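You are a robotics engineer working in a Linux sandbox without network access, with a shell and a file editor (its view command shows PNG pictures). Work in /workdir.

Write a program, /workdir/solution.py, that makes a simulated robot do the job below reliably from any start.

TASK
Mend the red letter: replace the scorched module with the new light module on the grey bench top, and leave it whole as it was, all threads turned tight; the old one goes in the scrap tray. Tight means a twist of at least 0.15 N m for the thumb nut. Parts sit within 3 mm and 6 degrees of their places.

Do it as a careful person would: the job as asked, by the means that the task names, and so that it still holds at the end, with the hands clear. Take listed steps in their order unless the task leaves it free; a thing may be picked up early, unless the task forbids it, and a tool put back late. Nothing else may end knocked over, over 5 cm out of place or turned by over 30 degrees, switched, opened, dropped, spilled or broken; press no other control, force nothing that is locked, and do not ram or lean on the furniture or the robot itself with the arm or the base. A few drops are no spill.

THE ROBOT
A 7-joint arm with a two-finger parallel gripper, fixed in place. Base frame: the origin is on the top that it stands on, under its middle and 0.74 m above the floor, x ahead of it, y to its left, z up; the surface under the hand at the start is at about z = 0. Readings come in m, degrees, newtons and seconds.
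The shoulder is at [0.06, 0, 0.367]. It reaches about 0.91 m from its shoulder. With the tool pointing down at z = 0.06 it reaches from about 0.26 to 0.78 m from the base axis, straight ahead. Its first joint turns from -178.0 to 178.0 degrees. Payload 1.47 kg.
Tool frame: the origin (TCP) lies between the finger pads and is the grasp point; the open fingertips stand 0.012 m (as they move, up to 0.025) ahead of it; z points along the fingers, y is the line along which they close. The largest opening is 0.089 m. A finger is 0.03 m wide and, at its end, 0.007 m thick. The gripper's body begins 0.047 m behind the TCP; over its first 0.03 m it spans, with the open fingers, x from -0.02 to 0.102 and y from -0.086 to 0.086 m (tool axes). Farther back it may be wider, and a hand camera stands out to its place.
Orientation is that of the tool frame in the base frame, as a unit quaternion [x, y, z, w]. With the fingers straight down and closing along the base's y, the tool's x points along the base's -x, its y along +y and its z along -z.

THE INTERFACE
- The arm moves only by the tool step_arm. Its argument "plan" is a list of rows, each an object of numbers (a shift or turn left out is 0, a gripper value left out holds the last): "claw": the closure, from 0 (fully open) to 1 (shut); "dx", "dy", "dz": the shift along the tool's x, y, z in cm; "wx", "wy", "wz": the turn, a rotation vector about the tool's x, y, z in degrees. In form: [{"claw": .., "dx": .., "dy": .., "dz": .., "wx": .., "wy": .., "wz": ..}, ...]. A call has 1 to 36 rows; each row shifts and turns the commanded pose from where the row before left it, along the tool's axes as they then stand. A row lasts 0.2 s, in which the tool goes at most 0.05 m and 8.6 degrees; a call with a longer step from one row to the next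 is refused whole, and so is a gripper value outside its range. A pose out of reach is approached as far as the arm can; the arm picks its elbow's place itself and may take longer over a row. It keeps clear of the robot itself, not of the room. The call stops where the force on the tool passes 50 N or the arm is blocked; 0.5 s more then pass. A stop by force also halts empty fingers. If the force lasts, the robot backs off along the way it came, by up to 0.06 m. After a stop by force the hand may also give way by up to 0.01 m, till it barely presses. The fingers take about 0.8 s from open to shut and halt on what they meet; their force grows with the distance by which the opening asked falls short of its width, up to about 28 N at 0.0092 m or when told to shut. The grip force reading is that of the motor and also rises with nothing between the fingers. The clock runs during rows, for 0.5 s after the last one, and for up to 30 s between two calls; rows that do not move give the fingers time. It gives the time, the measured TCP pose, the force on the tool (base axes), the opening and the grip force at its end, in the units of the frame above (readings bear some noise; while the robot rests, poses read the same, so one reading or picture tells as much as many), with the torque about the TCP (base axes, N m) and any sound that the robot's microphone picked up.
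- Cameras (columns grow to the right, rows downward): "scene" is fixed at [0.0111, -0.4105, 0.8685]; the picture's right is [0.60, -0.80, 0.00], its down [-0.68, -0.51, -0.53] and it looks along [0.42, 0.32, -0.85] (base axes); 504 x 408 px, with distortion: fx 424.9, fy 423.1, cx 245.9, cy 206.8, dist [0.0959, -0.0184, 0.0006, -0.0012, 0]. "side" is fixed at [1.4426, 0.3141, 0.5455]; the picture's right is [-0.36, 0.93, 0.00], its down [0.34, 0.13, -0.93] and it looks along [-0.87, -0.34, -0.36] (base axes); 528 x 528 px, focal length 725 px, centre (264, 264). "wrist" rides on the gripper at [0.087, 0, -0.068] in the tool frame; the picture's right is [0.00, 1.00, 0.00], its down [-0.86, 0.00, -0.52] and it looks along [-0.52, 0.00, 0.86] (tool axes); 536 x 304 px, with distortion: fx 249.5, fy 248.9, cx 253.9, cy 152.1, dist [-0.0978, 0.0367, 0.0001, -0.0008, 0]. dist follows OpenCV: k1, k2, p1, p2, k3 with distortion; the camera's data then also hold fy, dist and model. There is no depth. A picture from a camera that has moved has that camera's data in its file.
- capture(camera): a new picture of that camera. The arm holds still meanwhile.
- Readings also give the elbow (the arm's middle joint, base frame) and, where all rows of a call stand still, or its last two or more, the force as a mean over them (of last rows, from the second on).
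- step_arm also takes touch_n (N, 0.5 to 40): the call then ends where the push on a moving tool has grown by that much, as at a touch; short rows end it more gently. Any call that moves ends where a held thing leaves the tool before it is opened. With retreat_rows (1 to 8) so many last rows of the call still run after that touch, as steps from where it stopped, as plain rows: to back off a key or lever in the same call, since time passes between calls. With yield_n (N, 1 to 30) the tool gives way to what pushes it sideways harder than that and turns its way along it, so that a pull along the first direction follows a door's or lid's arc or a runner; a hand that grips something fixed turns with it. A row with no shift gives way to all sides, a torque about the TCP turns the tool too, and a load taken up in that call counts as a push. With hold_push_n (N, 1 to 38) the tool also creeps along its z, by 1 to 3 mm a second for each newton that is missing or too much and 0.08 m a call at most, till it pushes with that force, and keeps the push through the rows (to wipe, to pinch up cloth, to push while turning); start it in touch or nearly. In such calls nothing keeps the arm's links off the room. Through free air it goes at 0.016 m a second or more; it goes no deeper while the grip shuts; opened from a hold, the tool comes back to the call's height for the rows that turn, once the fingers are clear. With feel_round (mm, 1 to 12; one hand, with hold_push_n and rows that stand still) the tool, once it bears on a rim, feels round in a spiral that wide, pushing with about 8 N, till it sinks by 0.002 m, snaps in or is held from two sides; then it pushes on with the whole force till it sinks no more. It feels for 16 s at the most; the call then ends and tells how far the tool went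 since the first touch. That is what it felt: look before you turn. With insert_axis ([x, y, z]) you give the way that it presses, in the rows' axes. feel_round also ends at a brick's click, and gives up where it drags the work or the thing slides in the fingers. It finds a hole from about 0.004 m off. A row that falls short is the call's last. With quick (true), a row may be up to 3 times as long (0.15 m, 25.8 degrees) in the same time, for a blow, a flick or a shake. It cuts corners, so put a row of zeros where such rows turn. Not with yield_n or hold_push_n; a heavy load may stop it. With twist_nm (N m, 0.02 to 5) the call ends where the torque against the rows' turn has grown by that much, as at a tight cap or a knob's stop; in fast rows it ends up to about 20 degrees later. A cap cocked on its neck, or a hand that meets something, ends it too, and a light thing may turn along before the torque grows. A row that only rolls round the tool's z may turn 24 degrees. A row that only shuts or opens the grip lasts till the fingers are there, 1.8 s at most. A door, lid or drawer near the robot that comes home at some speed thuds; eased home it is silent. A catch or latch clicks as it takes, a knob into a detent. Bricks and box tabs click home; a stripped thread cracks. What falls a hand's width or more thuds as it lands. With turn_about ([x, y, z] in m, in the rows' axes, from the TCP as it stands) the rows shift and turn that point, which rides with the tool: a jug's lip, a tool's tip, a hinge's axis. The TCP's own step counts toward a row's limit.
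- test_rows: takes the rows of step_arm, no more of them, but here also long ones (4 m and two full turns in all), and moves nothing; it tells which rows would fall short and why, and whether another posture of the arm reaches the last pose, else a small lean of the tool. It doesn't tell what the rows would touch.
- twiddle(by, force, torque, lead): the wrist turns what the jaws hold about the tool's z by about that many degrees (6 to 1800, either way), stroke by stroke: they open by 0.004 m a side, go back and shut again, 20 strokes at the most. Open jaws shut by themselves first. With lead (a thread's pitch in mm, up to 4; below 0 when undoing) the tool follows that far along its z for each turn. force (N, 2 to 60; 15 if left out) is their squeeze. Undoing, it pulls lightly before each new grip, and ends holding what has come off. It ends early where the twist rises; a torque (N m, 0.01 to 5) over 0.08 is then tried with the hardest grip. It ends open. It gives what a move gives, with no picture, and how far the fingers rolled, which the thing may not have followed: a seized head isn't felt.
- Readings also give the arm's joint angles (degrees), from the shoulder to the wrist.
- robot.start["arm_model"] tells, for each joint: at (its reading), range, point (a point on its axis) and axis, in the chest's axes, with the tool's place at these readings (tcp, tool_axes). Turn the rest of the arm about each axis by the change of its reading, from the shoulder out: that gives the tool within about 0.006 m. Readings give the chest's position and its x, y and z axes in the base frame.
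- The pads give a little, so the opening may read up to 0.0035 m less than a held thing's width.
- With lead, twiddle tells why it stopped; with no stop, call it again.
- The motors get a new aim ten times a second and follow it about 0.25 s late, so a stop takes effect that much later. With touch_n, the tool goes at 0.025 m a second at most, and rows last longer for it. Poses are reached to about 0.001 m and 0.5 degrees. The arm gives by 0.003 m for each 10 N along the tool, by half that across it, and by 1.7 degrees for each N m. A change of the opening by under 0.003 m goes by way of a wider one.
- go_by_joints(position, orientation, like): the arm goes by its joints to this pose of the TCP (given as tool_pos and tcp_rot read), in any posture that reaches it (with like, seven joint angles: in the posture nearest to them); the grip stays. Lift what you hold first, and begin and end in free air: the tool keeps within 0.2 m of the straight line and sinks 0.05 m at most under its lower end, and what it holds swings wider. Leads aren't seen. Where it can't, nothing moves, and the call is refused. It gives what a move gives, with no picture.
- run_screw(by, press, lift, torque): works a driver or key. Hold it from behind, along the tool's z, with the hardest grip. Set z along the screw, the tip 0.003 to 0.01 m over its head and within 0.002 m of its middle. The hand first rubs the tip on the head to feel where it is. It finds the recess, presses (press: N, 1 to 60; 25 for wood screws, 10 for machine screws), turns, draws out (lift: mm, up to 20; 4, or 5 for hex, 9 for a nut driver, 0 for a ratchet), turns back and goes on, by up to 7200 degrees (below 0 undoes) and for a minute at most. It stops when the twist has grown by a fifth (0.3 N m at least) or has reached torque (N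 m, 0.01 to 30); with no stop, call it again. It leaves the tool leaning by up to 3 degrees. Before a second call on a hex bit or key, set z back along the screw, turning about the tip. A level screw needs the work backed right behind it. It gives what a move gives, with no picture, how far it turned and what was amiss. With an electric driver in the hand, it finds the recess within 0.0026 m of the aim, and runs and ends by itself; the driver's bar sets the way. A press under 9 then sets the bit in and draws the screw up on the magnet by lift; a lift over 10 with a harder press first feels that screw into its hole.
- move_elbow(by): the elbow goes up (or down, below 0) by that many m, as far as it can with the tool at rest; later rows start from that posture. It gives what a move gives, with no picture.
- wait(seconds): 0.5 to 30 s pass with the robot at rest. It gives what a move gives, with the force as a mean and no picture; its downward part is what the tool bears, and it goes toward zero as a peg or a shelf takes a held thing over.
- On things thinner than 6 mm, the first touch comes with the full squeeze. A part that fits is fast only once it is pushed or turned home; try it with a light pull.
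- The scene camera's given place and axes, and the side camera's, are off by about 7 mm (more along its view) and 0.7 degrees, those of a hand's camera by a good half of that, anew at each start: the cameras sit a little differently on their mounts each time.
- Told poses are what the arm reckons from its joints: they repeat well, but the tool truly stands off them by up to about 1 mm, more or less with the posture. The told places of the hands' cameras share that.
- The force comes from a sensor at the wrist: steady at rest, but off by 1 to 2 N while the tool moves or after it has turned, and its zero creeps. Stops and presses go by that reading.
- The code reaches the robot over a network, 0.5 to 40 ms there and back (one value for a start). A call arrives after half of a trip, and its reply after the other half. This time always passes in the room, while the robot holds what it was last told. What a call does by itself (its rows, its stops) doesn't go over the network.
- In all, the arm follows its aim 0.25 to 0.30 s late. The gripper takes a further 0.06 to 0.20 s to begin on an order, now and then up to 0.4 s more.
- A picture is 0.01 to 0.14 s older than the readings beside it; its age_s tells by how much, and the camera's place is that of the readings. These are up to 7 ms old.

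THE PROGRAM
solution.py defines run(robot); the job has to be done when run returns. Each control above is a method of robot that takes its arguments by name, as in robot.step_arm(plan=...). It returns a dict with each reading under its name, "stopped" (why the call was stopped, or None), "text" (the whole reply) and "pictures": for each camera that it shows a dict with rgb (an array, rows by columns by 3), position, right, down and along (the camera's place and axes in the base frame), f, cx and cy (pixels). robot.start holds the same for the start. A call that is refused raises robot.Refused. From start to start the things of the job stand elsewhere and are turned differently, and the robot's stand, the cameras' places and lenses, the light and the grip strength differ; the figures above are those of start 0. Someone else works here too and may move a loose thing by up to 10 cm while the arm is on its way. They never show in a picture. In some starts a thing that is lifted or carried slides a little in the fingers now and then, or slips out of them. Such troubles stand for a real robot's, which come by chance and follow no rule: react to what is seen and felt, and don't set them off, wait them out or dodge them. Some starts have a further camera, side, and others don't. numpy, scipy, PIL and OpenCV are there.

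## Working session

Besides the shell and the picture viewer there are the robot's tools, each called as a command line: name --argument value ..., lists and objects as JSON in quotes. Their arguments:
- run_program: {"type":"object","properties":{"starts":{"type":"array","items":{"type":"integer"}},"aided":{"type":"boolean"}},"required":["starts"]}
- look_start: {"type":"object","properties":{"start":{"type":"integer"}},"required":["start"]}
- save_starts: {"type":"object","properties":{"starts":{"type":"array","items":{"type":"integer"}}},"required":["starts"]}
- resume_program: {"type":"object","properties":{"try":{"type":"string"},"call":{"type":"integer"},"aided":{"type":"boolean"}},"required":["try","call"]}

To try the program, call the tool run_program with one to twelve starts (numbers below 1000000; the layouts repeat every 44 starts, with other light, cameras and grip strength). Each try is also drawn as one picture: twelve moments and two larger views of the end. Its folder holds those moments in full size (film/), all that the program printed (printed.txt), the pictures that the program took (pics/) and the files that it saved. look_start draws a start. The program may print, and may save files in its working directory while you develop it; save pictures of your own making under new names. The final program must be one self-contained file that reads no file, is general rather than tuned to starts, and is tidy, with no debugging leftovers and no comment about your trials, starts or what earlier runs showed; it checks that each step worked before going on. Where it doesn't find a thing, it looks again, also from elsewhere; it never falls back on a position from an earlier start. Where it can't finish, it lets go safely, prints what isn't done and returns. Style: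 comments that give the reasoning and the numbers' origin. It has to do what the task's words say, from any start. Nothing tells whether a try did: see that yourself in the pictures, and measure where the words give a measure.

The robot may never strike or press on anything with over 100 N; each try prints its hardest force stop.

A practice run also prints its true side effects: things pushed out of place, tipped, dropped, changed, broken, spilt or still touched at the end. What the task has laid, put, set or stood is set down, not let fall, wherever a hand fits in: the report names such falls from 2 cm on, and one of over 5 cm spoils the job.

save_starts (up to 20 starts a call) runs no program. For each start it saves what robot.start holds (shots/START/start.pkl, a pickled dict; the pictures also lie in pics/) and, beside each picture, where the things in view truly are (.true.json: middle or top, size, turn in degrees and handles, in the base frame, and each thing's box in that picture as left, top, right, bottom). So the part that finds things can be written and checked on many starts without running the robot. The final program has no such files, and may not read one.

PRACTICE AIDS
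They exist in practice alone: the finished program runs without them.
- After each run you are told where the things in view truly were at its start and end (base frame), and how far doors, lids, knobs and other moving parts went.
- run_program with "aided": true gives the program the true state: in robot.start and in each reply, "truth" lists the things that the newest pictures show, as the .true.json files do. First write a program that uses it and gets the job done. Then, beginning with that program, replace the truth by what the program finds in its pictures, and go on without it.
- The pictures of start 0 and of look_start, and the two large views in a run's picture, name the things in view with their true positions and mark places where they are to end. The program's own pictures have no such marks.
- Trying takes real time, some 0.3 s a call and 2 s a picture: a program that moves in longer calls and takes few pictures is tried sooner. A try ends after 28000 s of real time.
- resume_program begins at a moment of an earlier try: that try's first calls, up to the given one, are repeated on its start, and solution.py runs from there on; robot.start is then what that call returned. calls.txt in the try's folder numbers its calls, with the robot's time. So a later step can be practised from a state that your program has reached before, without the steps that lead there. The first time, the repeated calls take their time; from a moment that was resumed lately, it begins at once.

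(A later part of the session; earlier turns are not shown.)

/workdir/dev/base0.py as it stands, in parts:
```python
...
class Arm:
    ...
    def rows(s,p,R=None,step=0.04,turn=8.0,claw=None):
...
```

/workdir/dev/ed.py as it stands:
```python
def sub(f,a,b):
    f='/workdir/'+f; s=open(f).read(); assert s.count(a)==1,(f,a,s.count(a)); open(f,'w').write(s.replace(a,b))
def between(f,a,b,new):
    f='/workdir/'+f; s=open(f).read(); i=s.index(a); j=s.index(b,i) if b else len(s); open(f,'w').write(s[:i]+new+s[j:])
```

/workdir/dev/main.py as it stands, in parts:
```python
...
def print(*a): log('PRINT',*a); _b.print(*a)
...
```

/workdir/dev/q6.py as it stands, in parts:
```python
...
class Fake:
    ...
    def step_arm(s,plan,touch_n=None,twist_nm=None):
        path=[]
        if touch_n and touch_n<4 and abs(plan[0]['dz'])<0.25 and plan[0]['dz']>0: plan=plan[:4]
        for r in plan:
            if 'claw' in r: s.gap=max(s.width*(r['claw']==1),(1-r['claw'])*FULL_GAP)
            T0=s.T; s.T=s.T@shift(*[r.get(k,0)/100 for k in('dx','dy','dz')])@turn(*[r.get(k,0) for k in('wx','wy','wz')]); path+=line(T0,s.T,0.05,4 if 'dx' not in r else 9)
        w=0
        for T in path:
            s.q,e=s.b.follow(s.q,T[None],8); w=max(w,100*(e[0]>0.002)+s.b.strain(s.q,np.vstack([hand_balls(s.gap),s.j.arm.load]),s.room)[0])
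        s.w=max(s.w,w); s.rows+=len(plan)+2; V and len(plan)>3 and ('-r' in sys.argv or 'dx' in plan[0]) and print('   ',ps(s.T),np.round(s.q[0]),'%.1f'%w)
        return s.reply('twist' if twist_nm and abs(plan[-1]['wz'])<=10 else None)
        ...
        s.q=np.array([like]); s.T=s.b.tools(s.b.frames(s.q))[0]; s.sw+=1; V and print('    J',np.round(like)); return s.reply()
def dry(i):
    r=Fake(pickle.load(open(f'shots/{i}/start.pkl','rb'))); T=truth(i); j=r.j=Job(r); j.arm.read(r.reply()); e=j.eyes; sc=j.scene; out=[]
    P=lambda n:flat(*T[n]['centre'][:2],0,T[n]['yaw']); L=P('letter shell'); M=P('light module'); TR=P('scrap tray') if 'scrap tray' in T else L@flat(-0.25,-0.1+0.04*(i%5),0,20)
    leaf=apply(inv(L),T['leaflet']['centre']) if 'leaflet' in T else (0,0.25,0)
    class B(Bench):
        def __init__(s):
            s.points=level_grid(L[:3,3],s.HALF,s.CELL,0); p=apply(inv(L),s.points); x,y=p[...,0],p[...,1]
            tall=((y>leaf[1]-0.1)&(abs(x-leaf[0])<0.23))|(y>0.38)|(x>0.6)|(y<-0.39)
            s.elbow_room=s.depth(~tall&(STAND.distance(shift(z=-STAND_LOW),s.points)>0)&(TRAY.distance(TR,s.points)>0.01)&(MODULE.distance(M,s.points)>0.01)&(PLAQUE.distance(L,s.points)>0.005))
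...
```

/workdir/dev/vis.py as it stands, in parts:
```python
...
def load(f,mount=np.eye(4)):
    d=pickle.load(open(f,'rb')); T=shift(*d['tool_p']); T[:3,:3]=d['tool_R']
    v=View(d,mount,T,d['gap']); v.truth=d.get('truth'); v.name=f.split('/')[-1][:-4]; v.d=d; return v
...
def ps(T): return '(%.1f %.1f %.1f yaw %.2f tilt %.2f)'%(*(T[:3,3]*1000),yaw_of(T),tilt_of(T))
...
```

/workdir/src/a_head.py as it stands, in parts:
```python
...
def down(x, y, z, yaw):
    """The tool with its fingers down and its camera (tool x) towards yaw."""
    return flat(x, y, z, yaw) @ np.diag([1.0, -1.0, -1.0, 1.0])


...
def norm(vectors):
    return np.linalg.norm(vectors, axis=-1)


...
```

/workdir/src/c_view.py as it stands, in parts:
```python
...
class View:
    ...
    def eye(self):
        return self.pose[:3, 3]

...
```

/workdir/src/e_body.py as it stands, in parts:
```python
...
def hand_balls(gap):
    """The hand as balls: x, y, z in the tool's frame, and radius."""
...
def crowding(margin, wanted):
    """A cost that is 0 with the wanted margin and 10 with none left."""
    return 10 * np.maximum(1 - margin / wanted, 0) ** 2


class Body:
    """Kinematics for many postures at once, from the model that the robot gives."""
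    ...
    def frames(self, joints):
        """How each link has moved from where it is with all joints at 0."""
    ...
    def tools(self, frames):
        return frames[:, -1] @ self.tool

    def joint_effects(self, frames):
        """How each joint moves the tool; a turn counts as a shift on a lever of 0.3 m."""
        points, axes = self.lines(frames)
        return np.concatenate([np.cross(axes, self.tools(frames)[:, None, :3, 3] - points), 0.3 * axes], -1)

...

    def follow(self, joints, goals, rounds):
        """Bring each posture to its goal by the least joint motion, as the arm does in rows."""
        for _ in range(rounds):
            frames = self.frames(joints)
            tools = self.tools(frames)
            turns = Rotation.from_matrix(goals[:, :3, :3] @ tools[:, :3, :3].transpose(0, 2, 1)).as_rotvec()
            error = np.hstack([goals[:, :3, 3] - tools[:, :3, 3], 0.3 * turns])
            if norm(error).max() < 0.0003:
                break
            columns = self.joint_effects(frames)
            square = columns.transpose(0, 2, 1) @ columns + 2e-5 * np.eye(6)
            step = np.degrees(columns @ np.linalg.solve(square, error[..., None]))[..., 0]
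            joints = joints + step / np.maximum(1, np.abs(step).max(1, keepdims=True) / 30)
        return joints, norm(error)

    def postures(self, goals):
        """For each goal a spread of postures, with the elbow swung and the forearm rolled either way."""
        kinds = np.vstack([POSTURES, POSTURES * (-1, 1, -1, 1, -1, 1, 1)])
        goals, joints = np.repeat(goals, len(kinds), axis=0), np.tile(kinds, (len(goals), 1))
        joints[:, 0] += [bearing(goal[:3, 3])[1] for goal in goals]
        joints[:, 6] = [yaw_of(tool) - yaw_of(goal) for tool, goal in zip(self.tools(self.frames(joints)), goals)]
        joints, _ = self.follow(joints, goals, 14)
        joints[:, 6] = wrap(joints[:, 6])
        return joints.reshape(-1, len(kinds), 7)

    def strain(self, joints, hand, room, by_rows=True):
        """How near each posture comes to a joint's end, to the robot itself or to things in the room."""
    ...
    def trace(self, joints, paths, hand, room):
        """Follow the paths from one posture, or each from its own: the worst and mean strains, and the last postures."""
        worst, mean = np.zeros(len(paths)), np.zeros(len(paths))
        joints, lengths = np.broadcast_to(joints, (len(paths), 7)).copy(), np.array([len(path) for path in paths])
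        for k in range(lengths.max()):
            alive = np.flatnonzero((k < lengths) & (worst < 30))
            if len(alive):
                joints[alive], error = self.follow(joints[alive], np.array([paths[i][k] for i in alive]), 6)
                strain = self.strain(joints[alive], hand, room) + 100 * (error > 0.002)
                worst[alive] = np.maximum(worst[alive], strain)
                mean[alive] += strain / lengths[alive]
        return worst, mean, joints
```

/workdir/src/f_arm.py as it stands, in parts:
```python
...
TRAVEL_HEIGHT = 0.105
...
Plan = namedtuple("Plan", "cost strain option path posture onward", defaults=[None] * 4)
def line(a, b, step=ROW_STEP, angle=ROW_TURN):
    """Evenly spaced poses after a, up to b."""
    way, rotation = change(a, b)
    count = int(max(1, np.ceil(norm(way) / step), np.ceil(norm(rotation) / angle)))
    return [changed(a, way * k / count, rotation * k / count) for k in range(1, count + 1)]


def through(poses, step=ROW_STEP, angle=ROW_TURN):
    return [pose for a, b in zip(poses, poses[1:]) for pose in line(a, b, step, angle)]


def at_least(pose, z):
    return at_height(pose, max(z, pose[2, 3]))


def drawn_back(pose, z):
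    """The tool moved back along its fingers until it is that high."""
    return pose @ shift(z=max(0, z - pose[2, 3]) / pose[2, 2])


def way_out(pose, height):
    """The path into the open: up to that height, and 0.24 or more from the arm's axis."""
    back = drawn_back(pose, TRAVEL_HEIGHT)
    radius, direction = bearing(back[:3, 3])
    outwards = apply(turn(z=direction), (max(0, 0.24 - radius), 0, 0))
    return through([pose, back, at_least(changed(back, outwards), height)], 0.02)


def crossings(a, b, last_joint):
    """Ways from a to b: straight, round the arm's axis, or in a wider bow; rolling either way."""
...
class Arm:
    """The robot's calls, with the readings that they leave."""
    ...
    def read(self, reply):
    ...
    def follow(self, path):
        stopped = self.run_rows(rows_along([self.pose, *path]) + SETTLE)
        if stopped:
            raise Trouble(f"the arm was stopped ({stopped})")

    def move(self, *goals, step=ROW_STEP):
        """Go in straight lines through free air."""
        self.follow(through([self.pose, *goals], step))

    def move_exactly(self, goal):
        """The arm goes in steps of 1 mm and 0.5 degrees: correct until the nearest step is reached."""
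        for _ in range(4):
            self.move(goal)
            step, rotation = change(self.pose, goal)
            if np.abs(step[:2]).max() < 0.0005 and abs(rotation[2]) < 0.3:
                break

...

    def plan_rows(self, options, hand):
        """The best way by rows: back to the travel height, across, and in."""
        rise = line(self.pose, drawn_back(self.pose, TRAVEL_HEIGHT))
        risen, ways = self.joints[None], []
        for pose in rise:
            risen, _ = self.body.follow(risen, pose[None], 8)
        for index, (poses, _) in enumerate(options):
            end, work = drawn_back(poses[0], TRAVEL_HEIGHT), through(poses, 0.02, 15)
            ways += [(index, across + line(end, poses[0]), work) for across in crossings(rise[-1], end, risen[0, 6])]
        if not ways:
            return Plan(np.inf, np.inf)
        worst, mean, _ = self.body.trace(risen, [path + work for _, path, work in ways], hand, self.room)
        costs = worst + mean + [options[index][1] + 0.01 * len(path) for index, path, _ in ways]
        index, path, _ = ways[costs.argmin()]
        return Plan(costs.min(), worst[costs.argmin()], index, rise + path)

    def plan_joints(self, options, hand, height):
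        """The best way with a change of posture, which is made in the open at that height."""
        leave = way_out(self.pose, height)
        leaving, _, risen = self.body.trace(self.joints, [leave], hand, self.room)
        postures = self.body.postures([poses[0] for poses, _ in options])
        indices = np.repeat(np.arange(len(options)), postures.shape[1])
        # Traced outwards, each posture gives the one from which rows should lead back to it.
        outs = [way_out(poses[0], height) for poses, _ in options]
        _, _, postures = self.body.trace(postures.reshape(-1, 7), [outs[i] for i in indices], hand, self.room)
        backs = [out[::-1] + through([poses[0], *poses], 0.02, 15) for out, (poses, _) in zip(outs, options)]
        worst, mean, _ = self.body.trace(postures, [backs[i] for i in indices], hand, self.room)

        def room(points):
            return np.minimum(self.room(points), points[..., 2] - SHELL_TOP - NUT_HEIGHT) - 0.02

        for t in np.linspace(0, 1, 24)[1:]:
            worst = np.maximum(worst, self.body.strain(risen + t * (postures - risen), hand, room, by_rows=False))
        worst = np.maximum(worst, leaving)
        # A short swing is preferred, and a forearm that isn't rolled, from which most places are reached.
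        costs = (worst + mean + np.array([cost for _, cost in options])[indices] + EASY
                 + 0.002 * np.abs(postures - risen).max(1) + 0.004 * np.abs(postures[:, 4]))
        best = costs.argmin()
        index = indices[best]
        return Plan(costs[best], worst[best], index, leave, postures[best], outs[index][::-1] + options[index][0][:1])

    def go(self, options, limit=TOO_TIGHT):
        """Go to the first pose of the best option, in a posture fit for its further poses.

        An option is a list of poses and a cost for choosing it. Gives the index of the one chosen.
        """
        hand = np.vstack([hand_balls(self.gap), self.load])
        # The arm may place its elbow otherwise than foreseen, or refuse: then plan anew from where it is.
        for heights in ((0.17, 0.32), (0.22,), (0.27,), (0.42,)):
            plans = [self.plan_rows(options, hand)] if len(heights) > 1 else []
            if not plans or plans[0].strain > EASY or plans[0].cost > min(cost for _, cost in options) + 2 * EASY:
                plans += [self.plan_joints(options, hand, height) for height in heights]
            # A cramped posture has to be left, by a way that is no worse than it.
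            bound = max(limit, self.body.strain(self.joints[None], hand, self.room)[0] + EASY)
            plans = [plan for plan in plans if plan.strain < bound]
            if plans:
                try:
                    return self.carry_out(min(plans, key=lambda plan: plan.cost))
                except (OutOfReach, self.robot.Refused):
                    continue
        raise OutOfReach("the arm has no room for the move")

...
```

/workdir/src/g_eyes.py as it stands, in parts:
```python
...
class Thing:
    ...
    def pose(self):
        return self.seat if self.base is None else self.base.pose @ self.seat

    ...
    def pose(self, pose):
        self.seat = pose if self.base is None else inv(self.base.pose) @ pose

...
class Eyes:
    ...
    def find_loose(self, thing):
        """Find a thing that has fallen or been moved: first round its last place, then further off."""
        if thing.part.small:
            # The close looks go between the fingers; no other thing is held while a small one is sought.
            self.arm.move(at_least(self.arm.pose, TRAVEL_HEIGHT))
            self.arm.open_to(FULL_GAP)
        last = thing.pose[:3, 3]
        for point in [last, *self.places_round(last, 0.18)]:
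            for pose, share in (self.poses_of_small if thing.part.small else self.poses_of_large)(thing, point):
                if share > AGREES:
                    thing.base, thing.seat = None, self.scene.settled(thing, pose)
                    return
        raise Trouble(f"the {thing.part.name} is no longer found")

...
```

```bash
cd /workdir; cat > dev/z1.py <<'E'
exec(open('/workdir/dev/vis.py').read())
b=Body(pickle.load(open('shots/8/start.pkl','rb')))
print(b.limits.T)
room=lambda p:p[...,2]*0+1
def show(q,path):
    q=np.array([q],float)
    for T in path:
        q0=q; q,e=b.follow(q,T[None],6); ef=b.joint_effects(b.frames(q)); w=np.sqrt(np.abs(np.linalg.eigvalsh(ef.transpose(0,2,1)@ef)[:,0]))
        print(ps(T),np.round(q[0]),'dq %.0f e %.4f weak %.3f strain %.1f'%(np.abs(q-q0).max(),e[0],w[0],b.strain(q,hand_balls(0.02),room)[0]))
q=[134,-19,-117,166,-73,18,-2]; T=b.tools(b.frames(np.array([q],float)))[0]
show(q,way_out(down(.255,.148,.07,91),0.32)); print()
q=[16,-18,-123,164,-67,16,-161]
a=down(.062,-.262,.105,119); c=down(.304,-.197,.105,90)
for p in crossings(a,c,-161):
    show(q,[a]+p); print()
E
python dev/z1.py
```

```text
[[-175. -116. -175.   -3. -175.  -95. -175.]
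 [ 175.  118.  175.  181.  175.  178.  175.]]
(255.0 148.0 87.5 yaw 91.00 tilt 180.00) [116. -14. -96. 169. -57.  17. -15.] dq 21 e 0.0000 weak 0.025 strain 1.3
(255.0 148.0 105.0 yaw 91.00 tilt 180.00) [ 97. -19. -76. 170. -53.  23. -19.] dq 20 e 0.0000 weak 0.047 strain 0.0
(255.0 148.0 124.5 yaw 91.00 tilt 180.00) [ 90. -28. -68. 170. -53.  32. -18.] dq 10 e 0.0000 weak 0.067 strain 0.0
(255.0 148.0 144.1 yaw 91.00 tilt 180.00) [ 86. -35. -62. 170. -52.  40. -19.] dq 8 e 0.0001 weak 0.079 strain 0.0
(255.0 148.0 163.6 yaw 91.00 tilt 180.00) [ 83. -41. -58. 170. -49.  47. -20.] dq 7 e 0.0000 weak 0.088 strain 0.0
(255.0 148.0 183.2 yaw 91.00 tilt 180.00) [ 82. -46. -54. 169. -47.  53. -20.] dq 6 e 0.0000 weak 0.096 strain 0.0
(255.0 148.0 202.7 yaw 91.00 tilt 180.00) [ 81. -50. -50. 168. -44.  59. -21.] dq 5 e 0.0000 weak 0.103 strain 0.0
(255.0 148.0 222.3 yaw 91.00 tilt 180.00) [ 81. -53. -47. 166. -41.  63. -21.] dq 5 e 0.0000 weak 0.110 strain 0.0
(255.0 148.0 241.8 yaw 91.00 tilt 180.00) [ 81. -56. -44. 164. -39.  67. -22.] dq 4 e 0.0000 weak 0.116 strain 0.0
(255.0 148.0 261.4 yaw 91.00 tilt 180.00) [ 82. -57. -42. 162. -36.  71. -22.] dq 4 e 0.0000 weak 0.122 strain 0.0
(255.0 148.0 280.9 yaw 91.00 tilt 180.00) [ 82. -58. -39. 160. -34.  75. -22.] dq 4 e 0.0000 weak 0.128 strain 0.0
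(255.0 148.0 300.5 yaw 91.00 tilt 180.00) [ 83. -59. -37. 157. -32.  78. -22.] dq 3 e 0.0000 weak 0.134 strain 0.0
(255.0 148.0 320.0 yaw 91.00 tilt 180.00) [ 83. -59. -35. 154. -30.  81. -23.] dq 3 e 0.0000 weak 0.139 strain 0.0

(62.0 -262.0 105.0 yaw 119.00 tilt 180.00) [ -29.  -11.  -71.  169.  -37.   18. -183.] dq 52 e 0.0000 weak 0.036 strain 33.8
(96.6 -252.7 105.0 yaw 114.86 tilt 180.00) [ -28.  -11.  -65.  170.  -36.   18. -173.] dq 11 e 0.0000 weak 0.040 strain 5.7
(131.1 -243.4 105.0 yaw 110.71 tilt 180.00) [ -25.  -11.  -59.  171.  -33.   17. -163.] dq 10 e 0.0000 weak 0.041 strain 0.0
(165.7 -234.1 105.0 yaw 106.57 tilt 180.00) [ -19.   -9.  -55.  171.  -27.   16. -154.] dq 9 e 0.0000 weak 0.040 strain 0.0
(200.3 -224.9 105.0 yaw 102.43 tilt 180.00) [ -13.   -7.  -51.  170.  -20.   16. -147.] dq 7 e 0.0000 weak 0.037 strain 0.0
(234.9 -215.6 105.0 yaw 98.29 tilt 180.00) [  -6.   -4.  -48.  168.  -12.   15. -141.] dq 9 e 0.0000 weak 0.034 strain 0.2
(269.4 -206.3 105.0 yaw 94.14 tilt 180.00) [   0.   -1.  -45.  165.   -2.   16. -138.] dq 10 e 0.0000 weak 0.033 strain 0.3
(304.0 -197.0 105.0 yaw 90.00 tilt 180.00) [   4.    3.  -42.  161.    8.   17. -134.] dq 9 e 0.0001 weak 0.038 strain 0.0

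(62.0 -262.0 105.0 yaw 119.00 tilt 180.00) [ -29.  -11.  -71.  169.  -37.   18. -183.] dq 52 e 0.0000 weak 0.036 strain 33.8
(80.1 -265.2 105.0 yaw 116.77 tilt 180.00) [ -25.  -10.  -70.  169.  -33.   18. -180.] dq 4 e 0.0000 weak 0.034 strain 22.3
(98.6 -267.2 105.0 yaw 114.54 tilt 180.00) [ -21.   -9.  -69.  168.  -29.   17. -177.] dq 4 e 0.0000 weak 0.031 strain 13.4
(117.5 -267.8 105.0 yaw 112.31 tilt 180.00) [ -17.   -7.  -68.  168.  -24.   17. -173.] dq 4 e 0.0000 weak 0.028 strain 6.9
(136.7 -267.1 105.0 yaw 110.08 tilt 180.00) [ -13.   -6.  -67.  167.  -20.   16. -170.] dq 4 e 0.0000 weak 0.026 strain 2.7
(156.0 -265.0 105.0 yaw 107.85 tilt 180.00) [  -9.   -5.  -65.  167.  -16.   16. -167.] dq 4 e 0.0000 weak 0.024 strain 1.6
(175.4 -261.5 105.0 yaw 105.62 tilt 180.00) [  -6.   -3.  -63.  166.  -11.   16. -164.] dq 5 e 0.0000 weak 0.023 strain 1.8
(194.7 -256.6 105.0 yaw 103.38 tilt 180.00) [  -3.   -2.  -62.  165.   -7.   16. -161.] dq 4 e 0.0000 weak 0.022 strain 2.0
(213.9 -250.2 105.0 yaw 101.15 tilt 180.00) [   0.   -1.  -59.  165.   -3.   16. -158.] dq 4 e 0.0000 weak 0.022 strain 1.9
(232.9 -242.4 105.0 yaw 98.92 tilt 180.00) [   3.    0.  -57.  164.    1.   16. -154.] dq 4 e 0.0000 weak 0.024 strain 1.7
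(251.5 -233.1 105.0 yaw 96.69 tilt 180.00) [   5.    1.  -55.  163.    4.   16. -150.] dq 4 e 0.0000 weak 0.025 strain 1.3
(269.6 -222.5 105.0 yaw 94.46 tilt 180.00) [   7.    2.  -52.  162.    6.   16. -146.] dq 4 e 0.0000 weak 0.028 strain 1.0
(287.1 -210.4 105.0 yaw 92.23 tilt 180.00) [   9.    3.  -50.  161.    8.   17. -141.] dq 5 e 0.0000 weak 0.030 strain 0.6
(304.0 -197.0 105.0 yaw 90.00 tilt 180.00) [  12.    4.  -48.  161.   10.   17. -136.] dq 5 e 0.0000 weak 0.033 strain 0.3

(62.0 -262.0 105.0 yaw 119.00 tilt 180.00) [ -29.  -11.  -71.  169.  -37.   18. -183.] dq 52 e 0.0000 weak 0.036 strain 33.8
(81.5 -284.3 105.0 yaw 116.77 tilt 180.00) [ -13.   -6.  -78.  166.  -21.   17. -188.] dq 16 e 0.0003 weak 0.020 strain 50.8
(104.0 -304.0 105.0 yaw 114.54 tilt 180.00) [  -8.    5.  -70.  162.   17.   17. -208.] dq 38 e 0.0000 weak 0.017 strain 186.5
(128.7 -319.7 105.0 yaw 112.31 tilt 180.00) [ -13.   10.  -60.  157.   26.   20. -209.] dq 10 e 0.0000 weak 0.034 strain 193.7
(154.9 -330.4 105.0 yaw 110.08 tilt 180.00) [ -13.   13.  -55.  154.   30.   22. -206.] dq 4 e 0.0000 weak 0.046 strain 168.7
(181.5 -335.3 105.0 yaw 107.85 tilt 180.00) [ -11.   15.  -53.  151.   33.   23. -202.] dq 4 e 0.0000 weak 0.055 strain 134.3
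(207.5 -334.1 105.0 yaw 105.62 tilt 180.00) [  -9.   17.  -52.  149.   34.   24. -196.] dq 5 e 0.0000 weak 0.061 strain 98.7
(231.7 -326.9 105.0 yaw 103.38 tilt 180.00) [  -6.   18.  -51.  148.   34.   25. -191.] dq 6 e 0.0000 weak 0.063 strain 66.1
(253.1 -313.9 105.0 yaw 101.15 tilt 180.00) [  -1.   17.  -51.  148.   34.   25. -185.] dq 6 e 0.0000 weak 0.063 strain 38.4
(271.1 -296.0 105.0 yaw 98.92 tilt 180.00) [   3.   17.  -52.  149.   34.   24. -178.] dq 6 e 0.0000 weak 0.060 strain 17.3
(285.1 -274.1 105.0 yaw 96.69 tilt 180.00) [   9.   15.  -54.  151.   33.   23. -171.] dq 7 e 0.0000 weak 0.054 strain 3.9
(295.1 -249.5 105.0 yaw 94.46 tilt 180.00) [  15.   13.  -56.  154.   31.   22. -164.] dq 8 e 0.0000 weak 0.046 strain 0.0
(301.2 -223.4 105.0 yaw 92.23 tilt 180.00) [  23.   11.  -60.  157.   28.   20. -155.] dq 8 e 0.0000 weak 0.036 strain 0.1
(304.0 -197.0 105.0 yaw 90.00 tilt 180.00) [  33.    8.  -66.  160.   23.   18. -145.] dq 10 e 0.0000 weak 0.024 strain 1.6
```

```bash
cd /workdir; python - <<'E'
exec(open('/workdir/dev/ed.py').read())
between('src/e_body.py','    def follow(self, joints, goals, rounds):','    def postures(','''    def follow(self, joints, goals, stride=8):
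        """Bring each posture to its goal by the least joint motion, as the arm does in rows.

        No joint turns by more than the stride at a time. Also gives how far each falls short.
        """
        joints, short = np.array(joints), np.full(len(goals), np.inf)
        for _ in range(14):
            moving = np.flatnonzero(short > 0.0003)
            if not len(moving):
                break
            frames = self.frames(joints[moving])
            tools, aims = self.tools(frames), goals[moving]
            turns = Rotation.from_matrix(aims[:, :3, :3] @ tools[:, :3, :3].transpose(0, 2, 1)).as_rotvec()
            error = np.hstack([aims[:, :3, 3] - tools[:, :3, 3], 0.3 * turns])
            columns = self.joint_effects(frames)
            square = columns.transpose(0, 2, 1) @ columns + 2e-5 * np.eye(6)
            step = np.degrees(columns @ np.linalg.solve(square, error[..., None]))[..., 0]
            joints[moving] += step / np.maximum(1, np.abs(step).max(1, keepdims=True) / stride)
            short[moving] = norm(error)
        return joints, short

''')
sub('src/e_body.py','self.follow(joints, goals, 14)','self.follow(joints, goals, 30)')
sub('src/e_body.py','for i in alive]), 6)','for i in alive]))')
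between('src/f_arm.py','    def plan_rows(self','    def plan_joints(','''    def plan_rows(self, options, hand):
        """The best way by rows: across, and in from the travel height."""
        ways = []
        for index, (poses, _) in enumerate(options):
            end, work = drawn_back(poses[0], TRAVEL_HEIGHT), through(poses, 0.02, 15)
            ways += [(index, across + line(end, poses[0], 0.02), work)
                     for across in crossings(self.pose, end, self.joints[6])]
        if not ways:
            return Plan(np.inf, np.inf)
        worst, mean, _ = self.body.trace(self.joints, [path + work for _, path, work in ways], hand, self.room)
        costs = worst + mean + [options[index][1] + 0.01 * len(path) for index, path, _ in ways]
        index, path, _ = ways[costs.argmin()]
        return Plan(costs.min(), worst[costs.argmin()], index, path)

''')
sub('src/f_arm.py','''        hand = np.vstack([hand_balls(self.gap), self.load])
''','''        self.rise()
        hand = np.vstack([hand_balls(self.gap), self.load])
''')
sub('src/f_arm.py','''    def move_exactly(self''','''    def rise(self):
        if self.pose[2, 3] < TRAVEL_HEIGHT - 0.002:
            self.move(drawn_back(self.pose, TRAVEL_HEIGHT), step=0.02)

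    def move_exactly(self''')
sub('src/g_eyes.py','''            self.arm.move(at_least(self.arm.pose, TRAVEL_HEIGHT))
''','''            self.arm.rise()
''')
sub('dev/q6.py','s.b.follow(s.q,T[None],8)','s.b.follow(s.q,T[None])')
E
(OMP_NUM_THREADS=1 python dev/q6.py 1 $(seq 0 2 43) > /tmp/a.txt &  OMP_NUM_THREADS=1 python dev/q6.py 1 $(seq 1 2 43) > /tmp/b.txt; wait; cat /tmp/a.txt /tmp/b.txt | sort -n)
```

```text
 0 0     0     5JJJJ 1     0JJ   0     0c2.0 0     0     0     1JJJ  0     sim 572 cpu 29s
 1 0     0     0JJJ  0JJJJ 0     0     2Jc2.0 0     0     0     0     0     sim 570 cpu 27s
 2 0JJ   0     2JJJJc4.0 1JJJJJ 0     0     2     0     0     0     4JJJJ 0     sim 572 cpu 19s
 3 0     0     0JJJ  0JJJJ 0     0     0     0     0     0     0JJJ  0     sim 531 cpu 19s
 4 0     0     1JJJc1.0 0JJJJJ 0     0     0     0     0     0     8JJJ  0     sim 553 cpu 18s
 5 0     0     1JJJJ 0JJJJJ 0     0     0     0     0JJ   0     2JJ   0     sim 547 cpu 18s
 6 1     0     0JJJc1.0 0JJJJJ 0     0     0     0     0     0     0JJJ  0     sim 559 cpu 17s
 7 0     0     0     0     0     0     0c0.7 0     0     0     0     0     sim 557 cpu 15s
 8 0     0     0     0     0     0     FAIL fit the new module: the arm has no room for the move sim 314 cpu 8s
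 9 0     0     0     0     0     0     0J    0     0     0     0     0     sim 533 cpu 13s
10 1     0     0JJJ  1     0JJJ  0     0     0     0     0     0JJJJ 0     sim 548 cpu 17s
11 0     0     0JJJJ 0JJJJ 0     0     0c0.7 0     0     0     0JJJJ 0     sim 574 cpu 19s
12 0     0     0JJJJ 0JJJJ 0     0     0J    0JJJ  0     0     0J    0     sim 533 cpu 17s
13 0     0     0JJJJ 0JJJJ 0     0     0JJ   0JJJ  0     0     0JJJ  0     sim 537 cpu 17s
14 0     0     1     0     0     0     0     0     0     0     0     0     sim 526 cpu 13s
15 0     0     0     0     0     0     0     0     0     0     0     0     sim 528 cpu 13s
16 0     0     0c1.0 0     0     0     0J    0JJ   0     0     0     0     sim 575 cpu 15s
17 0     0     1JJJJ 0JJJJJ 0     0     0     0     0     0     0JJJ  0     sim 547 cpu 18s
18 0     0     0     0     0     0     0     0     0     0     0     0     sim 552 cpu 13s
19 0     0     0JJJ  0JJJ  0     0     1c0.7 0     0     0     0J    0     sim 559 cpu 19s
20 0JJ   0     0     0     0     0     0J    0     0     0     0     0     sim 532 cpu 13s
21 0     0     0JJJ  1     0JJJ  0     0J    0JJJ  0     0     0JJJJ 0     sim 569 cpu 19s
22 0     0     2JJJc1.0 0JJJJ 0JJJ  0     0     0     0JJJ  0     0JJJJJJJ 0     sim 572 cpu 18s
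23 0     0     1JJJJ 0JJJ  0JJ   0     0JJ   0     0     0     2     0     sim 532 cpu 15s
24 0     0     0JJJc1.0 0JJJJJ 0     0     0JJJ  0JJJJ 0     0     0     0     sim 553 cpu 16s
25 0     0     1JJJJc1.0 0JJJJ 0     0     1JJJJ 0JJJ  0     0     0JJ   0     sim 557 cpu 17s
26 0     0     0JJJJ 0JJJJ 0     0     0     1     0     0     0J    0     sim 528 cpu 16s
27 0     0     2JJJJc1.0 0JJJJ 0     0     0     0     0     0     0J    0     sim 550 cpu 17s
28 0JJ   0JJJJ 7JJJJJJc1.0 2JJJJ 0JJ   1     FAIL fit the new module: the arm has no room for the move sim 344 cpu 16s
29 0     0     0JJJJ 0JJJJ 0     0     0J    0JJJ  0     0     0JJJ  0     sim 538 cpu 17s
30 0     0     1JJJ  0JJJJJ 0     0     0     0     0J    0     0JJJ  0     sim 533 cpu 17s
31 0JJ   0     1JJJJc4.0 1JJJJJ 0     0     1c0.4 1JJJJ 0     0     0     0     sim 603 cpu 19s
32 3JJJJJJ 0     6JJJJ 1JJ   0     0     3     0     0JJ   0     1JJJ  0     sim 548 cpu 19s
33 2JJJJJ 0     0JJJJ 0     0     0     1JJJJJJJ 0     0JJJJ 0     0J    0     sim 544 cpu 18s
34 0     0     0     0     1     0     1     0JJ   0     0     0     0     sim 553 cpu 14s
35 0     0     0JJJJc1.0 0JJJJ 0     0     0J    0     0JJJJ 0     2     0     sim 563 cpu 17s
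36 0     0     0     0     0     0     0JJJ  0     0     1     0     0     sim 533 cpu 14s
37 1JJ   0     0     0     0     0     0     0     0     0     0     0     sim 536 cpu 14s
38 0     0     0JJJJ 0JJJJJ 0     0     0c1.0 0     0     0     0JJJ  0     sim 569 cpu 21s
39 0     1JJJ  0JJJJ 0JJJJ 0     0     1JJ   2     1     0     0JJJJ 0     sim 542 cpu 20s
40 0     0     0JJJJ 0JJJJ 0     0     0     0     0     0     3     0     sim 538 cpu 19s
41 0     0     0JJJJ 0     0     0     0JJ   1     0JJJ  0     0JJ   0     sim 540 cpu 20s
42 0     0     0JJJJ 0JJJJ 0     1     0     0     0     0     0     0     sim 534 cpu 18s
43 0     0     0JJJJc4.0 1JJJJJ 0     0     1c0.7 0     0     0     0JJJJ 0     sim 594 cpu 23s
```

```bash
cd /workdir; cat >> /tmp/patch.py <<'E'
E
python - <<'E'
s=open('/workdir/dev/q6.py').read()
s=s.replace("def dry(i):","""if V:
    _pr,_pj=Arm.plan_rows,Arm.plan_joints
    def pr(s,*a):
        r=_pr(s,*a); print('      rows n%d cost %.1f strain %.1f'%(len(a[0]),r.cost,r.strain)); return r
    def pj(s,*a):
        r=_pj(s,*a); print('      joints h%.2f cost %.1f strain %.1f'%(a[2],r.cost,r.strain),np.round(r.posture)); pickle.dump((s.pose,s.joints,a),open('/tmp/pj.pkl','wb')); return r
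    Arm.plan_rows,Arm.plan_joints=pr,pj
def dry(i):""")
open('/workdir/dev/q6.py','w').write(s)
E
(OMP_NUM_THREADS=1 python dev/q6.py 1 28 -v | sed -n '/^fit the new/,/put back the refl/p' > /tmp/a.txt &  OMP_NUM_THREADS=1 python dev/q6.py 1 8 -v | sed -n '/^fit the new/,/put back the refl/p' > /tmp/b.txt; wait; cat /tmp/a.txt /tmp/b.txt)
```

```text
fit the new module
    (506.0 -135.0 105.0 yaw -130.00 tilt 180.00) [-10.  23.  -7. 129.   5.  28. 109.] 0.0
      rows n24 cost 0.7 strain 0.0
    (-1.5 -283.4 150.0 yaw 140.00 tilt 180.00) [-60. -17. -48. 164. -26.  30. 136.] 0.0
      rows n2 cost 16.3 strain 13.1
      joints h0.17 cost 8.2 strain 5.6 [ -24.   43.  -99.  152. -123.  -53.   97.]
      joints h0.32 cost 58.7 strain 56.4 [ -14.   49. -123.  138. -140.  -78.  106.]
      joints h0.22 cost 50.7 strain 48.2 [ -18.   46. -109.  148. -130.  -62.  101.]
      joints h0.27 cost 48.5 strain 46.1 [ -15.   48. -117.  144. -135.  -70.  104.]
      joints h0.42 cost 33.7 strain 31.1 [ -16.   48. -131.  123. -146.  -92.  108.]
      rows n144 cost 1.5 strain 0.0
    (20.4 -217.3 67.1 yaw 140.00 tilt 164.00) [-59.   6. -36. 168. -31.  19. 156.] 0.0
    (11.9 -210.2 28.6 yaw 140.00 tilt 164.00) [-63.  20. -31. 167. -27.   6. 154.] 0.0
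    (20.4 -217.3 67.1 yaw 140.00 tilt 164.00) [-58.   6. -36. 168. -31.  19. 156.] 0.0
    (28.7 -224.3 105.0 yaw 140.00 tilt 164.00) [-57.  -7. -37. 168. -33.  32. 157.] 0.0
      rows n72 cost 0.5 strain 0.0
    (-85.6 -292.8 58.6 yaw 125.00 tilt 164.00) [-71.  23. -35. 150.   1.  22. 129.] 0.0
    (-85.6 -292.8 33.6 yaw 125.00 tilt 164.00) [-76.  28. -30. 148.   5.  18. 127.] 0.0
    (-85.6 -292.8 29.6 yaw 125.00 tilt 164.00) [-76.  29. -29. 148.   5.  17. 126.] 0.0
    (-79.2 -301.8 68.1 yaw 125.00 tilt 164.00) [-69.  21. -36. 149.   0.  25. 130.] 0.0
    (-73.2 -310.5 105.0 yaw 125.00 tilt 164.00) [-63.  14. -42. 148.  -6.  32. 135.] 0.0
      rows n2 cost 0.1 strain 0.0
    (-84.0 -295.0 69.8 yaw 80.00 tilt 180.00) [-78.  16. -29. 155.  37.  13. 137.] 0.0
    (-84.0 -295.0 29.8 yaw 80.00 tilt 180.00) [-92.  25. -13. 151.  52.   7. 124.] 0.0
    (-84.0 -295.0 69.8 yaw 80.00 tilt 180.00) [-78.  16. -30. 155.  37.  13. 137.] 0.0
    (-84.0 -295.0 105.0 yaw 80.00 tilt 180.00) [-66.   7. -47. 158.  16.  18. 152.] 0.0
      rows n2 cost 15.7 strain 11.3
      joints h0.17 cost 20.2 strain 18.9 [-22. -24.   0. 170.   0.  34.  68.]
      joints h0.32 cost 32.5 strain 31.2 [-22. -43.   0. 154.   0.  69.  68.]
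      joints h0.22 cost 32.3 strain 31.0 [-22. -34.   0. 166.   0.  48.  68.]
      joints h0.27 cost 31.5 strain 30.2 [-22. -40.   0. 161.   0.  59.  68.]
      joints h0.42 cost 32.6 strain 31.4 [-22. -43.   0. 138.   0.  85.  68.]
28 0JJ   0JJJJ 7JJJJJJc1.0 2JJJJ 0JJ   1     FAIL fit the new module: the arm has no room for the move sim 344 cpu 21s
fit the new module
    (323.0 564.0 105.0 yaw 39.00 tilt 180.00) [70. 46. -7. 88.  7. 46. 22.] 0.0
      rows n24 cost 0.5 strain 0.2
    (255.0 148.0 150.0 yaw -96.00 tilt 180.00) [ 66. -27. -37. 172. -30.  33. 153.] 0.2
      rows n2 cost 0.5 strain 0.2
    (255.0 148.0 69.8 yaw 91.00 tilt 180.00) [ 133.  -20. -116.  166.  -74.   19.   -2.] 0.2
    (255.0 148.0 29.8 yaw 91.00 tilt 180.00) [ 146.  -33. -132.  159.  -97.   24.   15.] 0.0
    (255.0 148.0 69.8 yaw 91.00 tilt 180.00) [ 134.  -19. -117.  166.  -73.   18.   -2.] 0.2
    (255.0 148.0 105.0 yaw 91.00 tilt 180.00) [100. -22. -80. 170. -58.  26. -15.] 1.0
      rows n2 cost 36.7 strain 33.0
      joints h0.17 cost 47.0 strain 44.5 [-14.  61.  84. 123. -68.  70. -76.]
      joints h0.32 cost 40.2 strain 38.1 [-18.  54. 102. 114. -53.  85.  98.]
      joints h0.22 cost 38.5 strain 36.2 [-16.  59.  91. 121. -62.  75. -78.]
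      joints h0.27 cost 35.7 strain 33.6 [-17.  56.  97. 118. -57.  80. 100.]
      joints h0.42 cost 41.4 strain 39.5 [-16.  49. 109. 101. -46.  97.  94.]
 8 0     0     0     0     0     0     FAIL fit the new module: the arm has no room for the move sim 314 cpu 11s
```

```bash
cd /workdir; python - <<'E'
s=open('/workdir/dev/q6.py').read()
s=s.replace("def dry(i):","""import inspect,textwrap
exec(textwrap.dedent(inspect.getsource(Body.strain)).replace('def strain','def parts').replace('np.max([crowding(spare','(lambda x,_:(np.array(x)[:,0],(itself-radii).argmin(1),(room(middles)-radii).argmin(1)))([crowding(spare'))
_go=Arm.go
def go(s,options,*a):
    try: return _go(s,options,*a)
    except OutOfReach:
        if V and len(options)<5:
            hand=np.vstack([hand_balls(s.gap),s.load])
            def show(n,path):
                q=s.joints[None]; r=[]
                for T in path: q,e=s.body.follow(q,T[None]); r.append((parts(s.body,q,hand,s.room),T,q))
                p,T,q=max(r,key=lambda x:x[0][0].max()); print('        ',n,ps(T),np.round(q[0]),'spare/weak/self/room/elbow',*p)
            for poses,_ in options:
                end=drawn_back(poses[0],TRAVEL_HEIGHT)
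                for c in crossings(s.pose,end,s.joints[6]): show('cross',c+line(end,poses[0],0.02)+through(poses,0.02,15))
            show('leave',way_out(s.pose,0.32))
        raise
Arm.go=go
def dry(i):""")
open('/workdir/dev/q6.py','w').write(s)
E
(OMP_NUM_THREADS=1 python dev/q6.py 1 28 -v | sed -n '/^fit the new/,/put back the refl/p' | grep "cross\|leave" > /tmp/a.txt &  OMP_NUM_THREADS=1 python dev/q6.py 1 8 -v | sed -n '/^fit the new/,/put back the refl/p' | grep "cross\|leave" > /tmp/b.txt; wait; cat /tmp/a.txt; echo; cat /tmp/b.txt)
```

```text
         cross (14.0 -212.0 105.0 yaw -85.00 tilt 180.00) [-51. -26. -73. 175. -63.  28.  23.] spare/weak/self/room/elbow [ 1.29  0.   13.12  0.    0.  ] [12] [10]
         cross (14.0 -212.0 105.0 yaw -85.00 tilt 180.00) [-51. -26. -73. 175. -63.  28.  23.] spare/weak/self/room/elbow [ 1.29  0.   13.12  0.    0.  ] [12] [10]
         cross (14.0 -212.0 29.8 yaw -85.00 tilt 180.00) [  90.  -20. -201.  173.  -30.  -14.    5.] spare/weak/self/room/elbow [127.2    0.     1.11   5.64   0.  ] [11] [10]
         cross (14.0 -212.0 29.8 yaw 95.00 tilt 180.00) [-113.   20.   18.  173.   27.  -14.  143.] spare/weak/self/room/elbow [ 0.61  0.   34.6   0.    0.  ] [10] [1]
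         cross (14.0 -212.0 29.8 yaw 95.00 tilt 180.00) [-113.   20.   18.  173.   27.  -14.  143.] spare/weak/self/room/elbow [ 0.61  0.   34.6   0.    0.  ] [10] [1]
         cross (14.0 -212.0 105.0 yaw 95.00 tilt 180.00) [-77. -15. -38. 178. -34.  17. 184.] spare/weak/self/room/elbow [35.83  0.    0.    0.    0.  ] [14] [1]
         cross (14.0 -212.0 105.0 yaw 95.00 tilt 180.00) [ -42.  -53.  -87.  172.  -82.   53. -147.] spare/weak/self/room/elbow [ 0.18  0.   56.75  0.    0.  ] [12] [1]
         cross (14.0 -212.0 105.0 yaw 95.00 tilt 180.00) [ -42.  -53.  -87.  172.  -82.   53. -147.] spare/weak/self/room/elbow [ 0.18  0.   56.75  0.    0.  ] [12] [1]
         cross (14.0 -212.0 105.0 yaw 95.00 tilt 180.00) [ -42.  -51.  -87.  172.  -81.   52. -147.] spare/weak/self/room/elbow [ 0.2   0.   59.87  0.    0.  ] [12] [1]
         leave (-1.5 -283.4 320.0 yaw 140.00 tilt 180.00) [-65. -43. -32. 149. -22.  71. 139.] spare/weak/self/room/elbow [  0.     0.   152.04   0.     0.  ] [12] [0]
         cross (158.5 -171.3 105.0 yaw -161.25 tilt 180.00) [-41. -20. -34. 182. -37.  18. 123.] spare/weak/self/room/elbow [11.34  0.    1.69  0.    0.  ] [2] [1]
         cross (68.1 -309.0 105.0 yaw 135.42 tilt 180.00) [-53.   2. -34. 162.   4.  17. 133.] spare/weak/self/room/elbow [ 0.    0.    0.   22.46  0.  ] [10] [1]
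         cross (121.4 -372.5 105.0 yaw 151.25 tilt 180.00) [-56.  12. -22. 148.  13.  21. 119.] spare/weak/self/room/elbow [  0.    0.    0.  116.4   0. ] [12] [1]
         leave (-84.0 -295.0 320.0 yaw 80.00 tilt 180.00) [-73. -35. -37. 143. -22.  68. 184.] spare/weak/self/room/elbow [35.43  0.   57.95  0.    0.  ] [12] [11]

         cross (297.0 404.0 42.8 yaw 180.00 tilt 180.00) [ 183.  -55. -125.  121.  -70.   46.  -75.] spare/weak/self/room/elbow [33.5   0.    0.    0.    0.14] [12] [11]
         cross (297.0 404.0 42.8 yaw 180.00 tilt 180.00) [ 183.  -56. -125.  121.  -70.   46.  -75.] spare/weak/self/room/elbow [31.86  0.    0.    0.    0.17] [12] [11]
         cross (297.0 404.0 42.8 yaw 180.00 tilt 180.00) [ 182.  -56. -124.  121.  -71.   47.  -75.] spare/weak/self/room/elbow [30.08  0.    0.    0.    0.2 ] [12] [11]
         cross (297.0 404.0 42.8 yaw -0.00 tilt 180.00) [ 206.  -39. -150.  125.  -43.   27.   90.] spare/weak/self/room/elbow [170.07   0.     0.     0.     0.  ] [12] [10]
         cross (297.0 404.0 42.8 yaw -0.00 tilt 180.00) [ 205.  -39. -149.  124.  -44.   28.   91.] spare/weak/self/room/elbow [161.72   0.     0.     0.     0.  ] [12] [10]
         cross (297.0 404.0 42.8 yaw -0.00 tilt 180.00) [ 205.  -39. -149.  124.  -44.   28.   91.] spare/weak/self/room/elbow [161.03   0.     0.     0.     0.  ] [12] [10]
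         leave (255.0 148.0 300.5 yaw 91.00 tilt 180.00) [ 84. -60. -38. 157. -33.  79. -21.] spare/weak/self/room/elbow [  0.    0.    0.  115.3   0. ] [12] [12]
```

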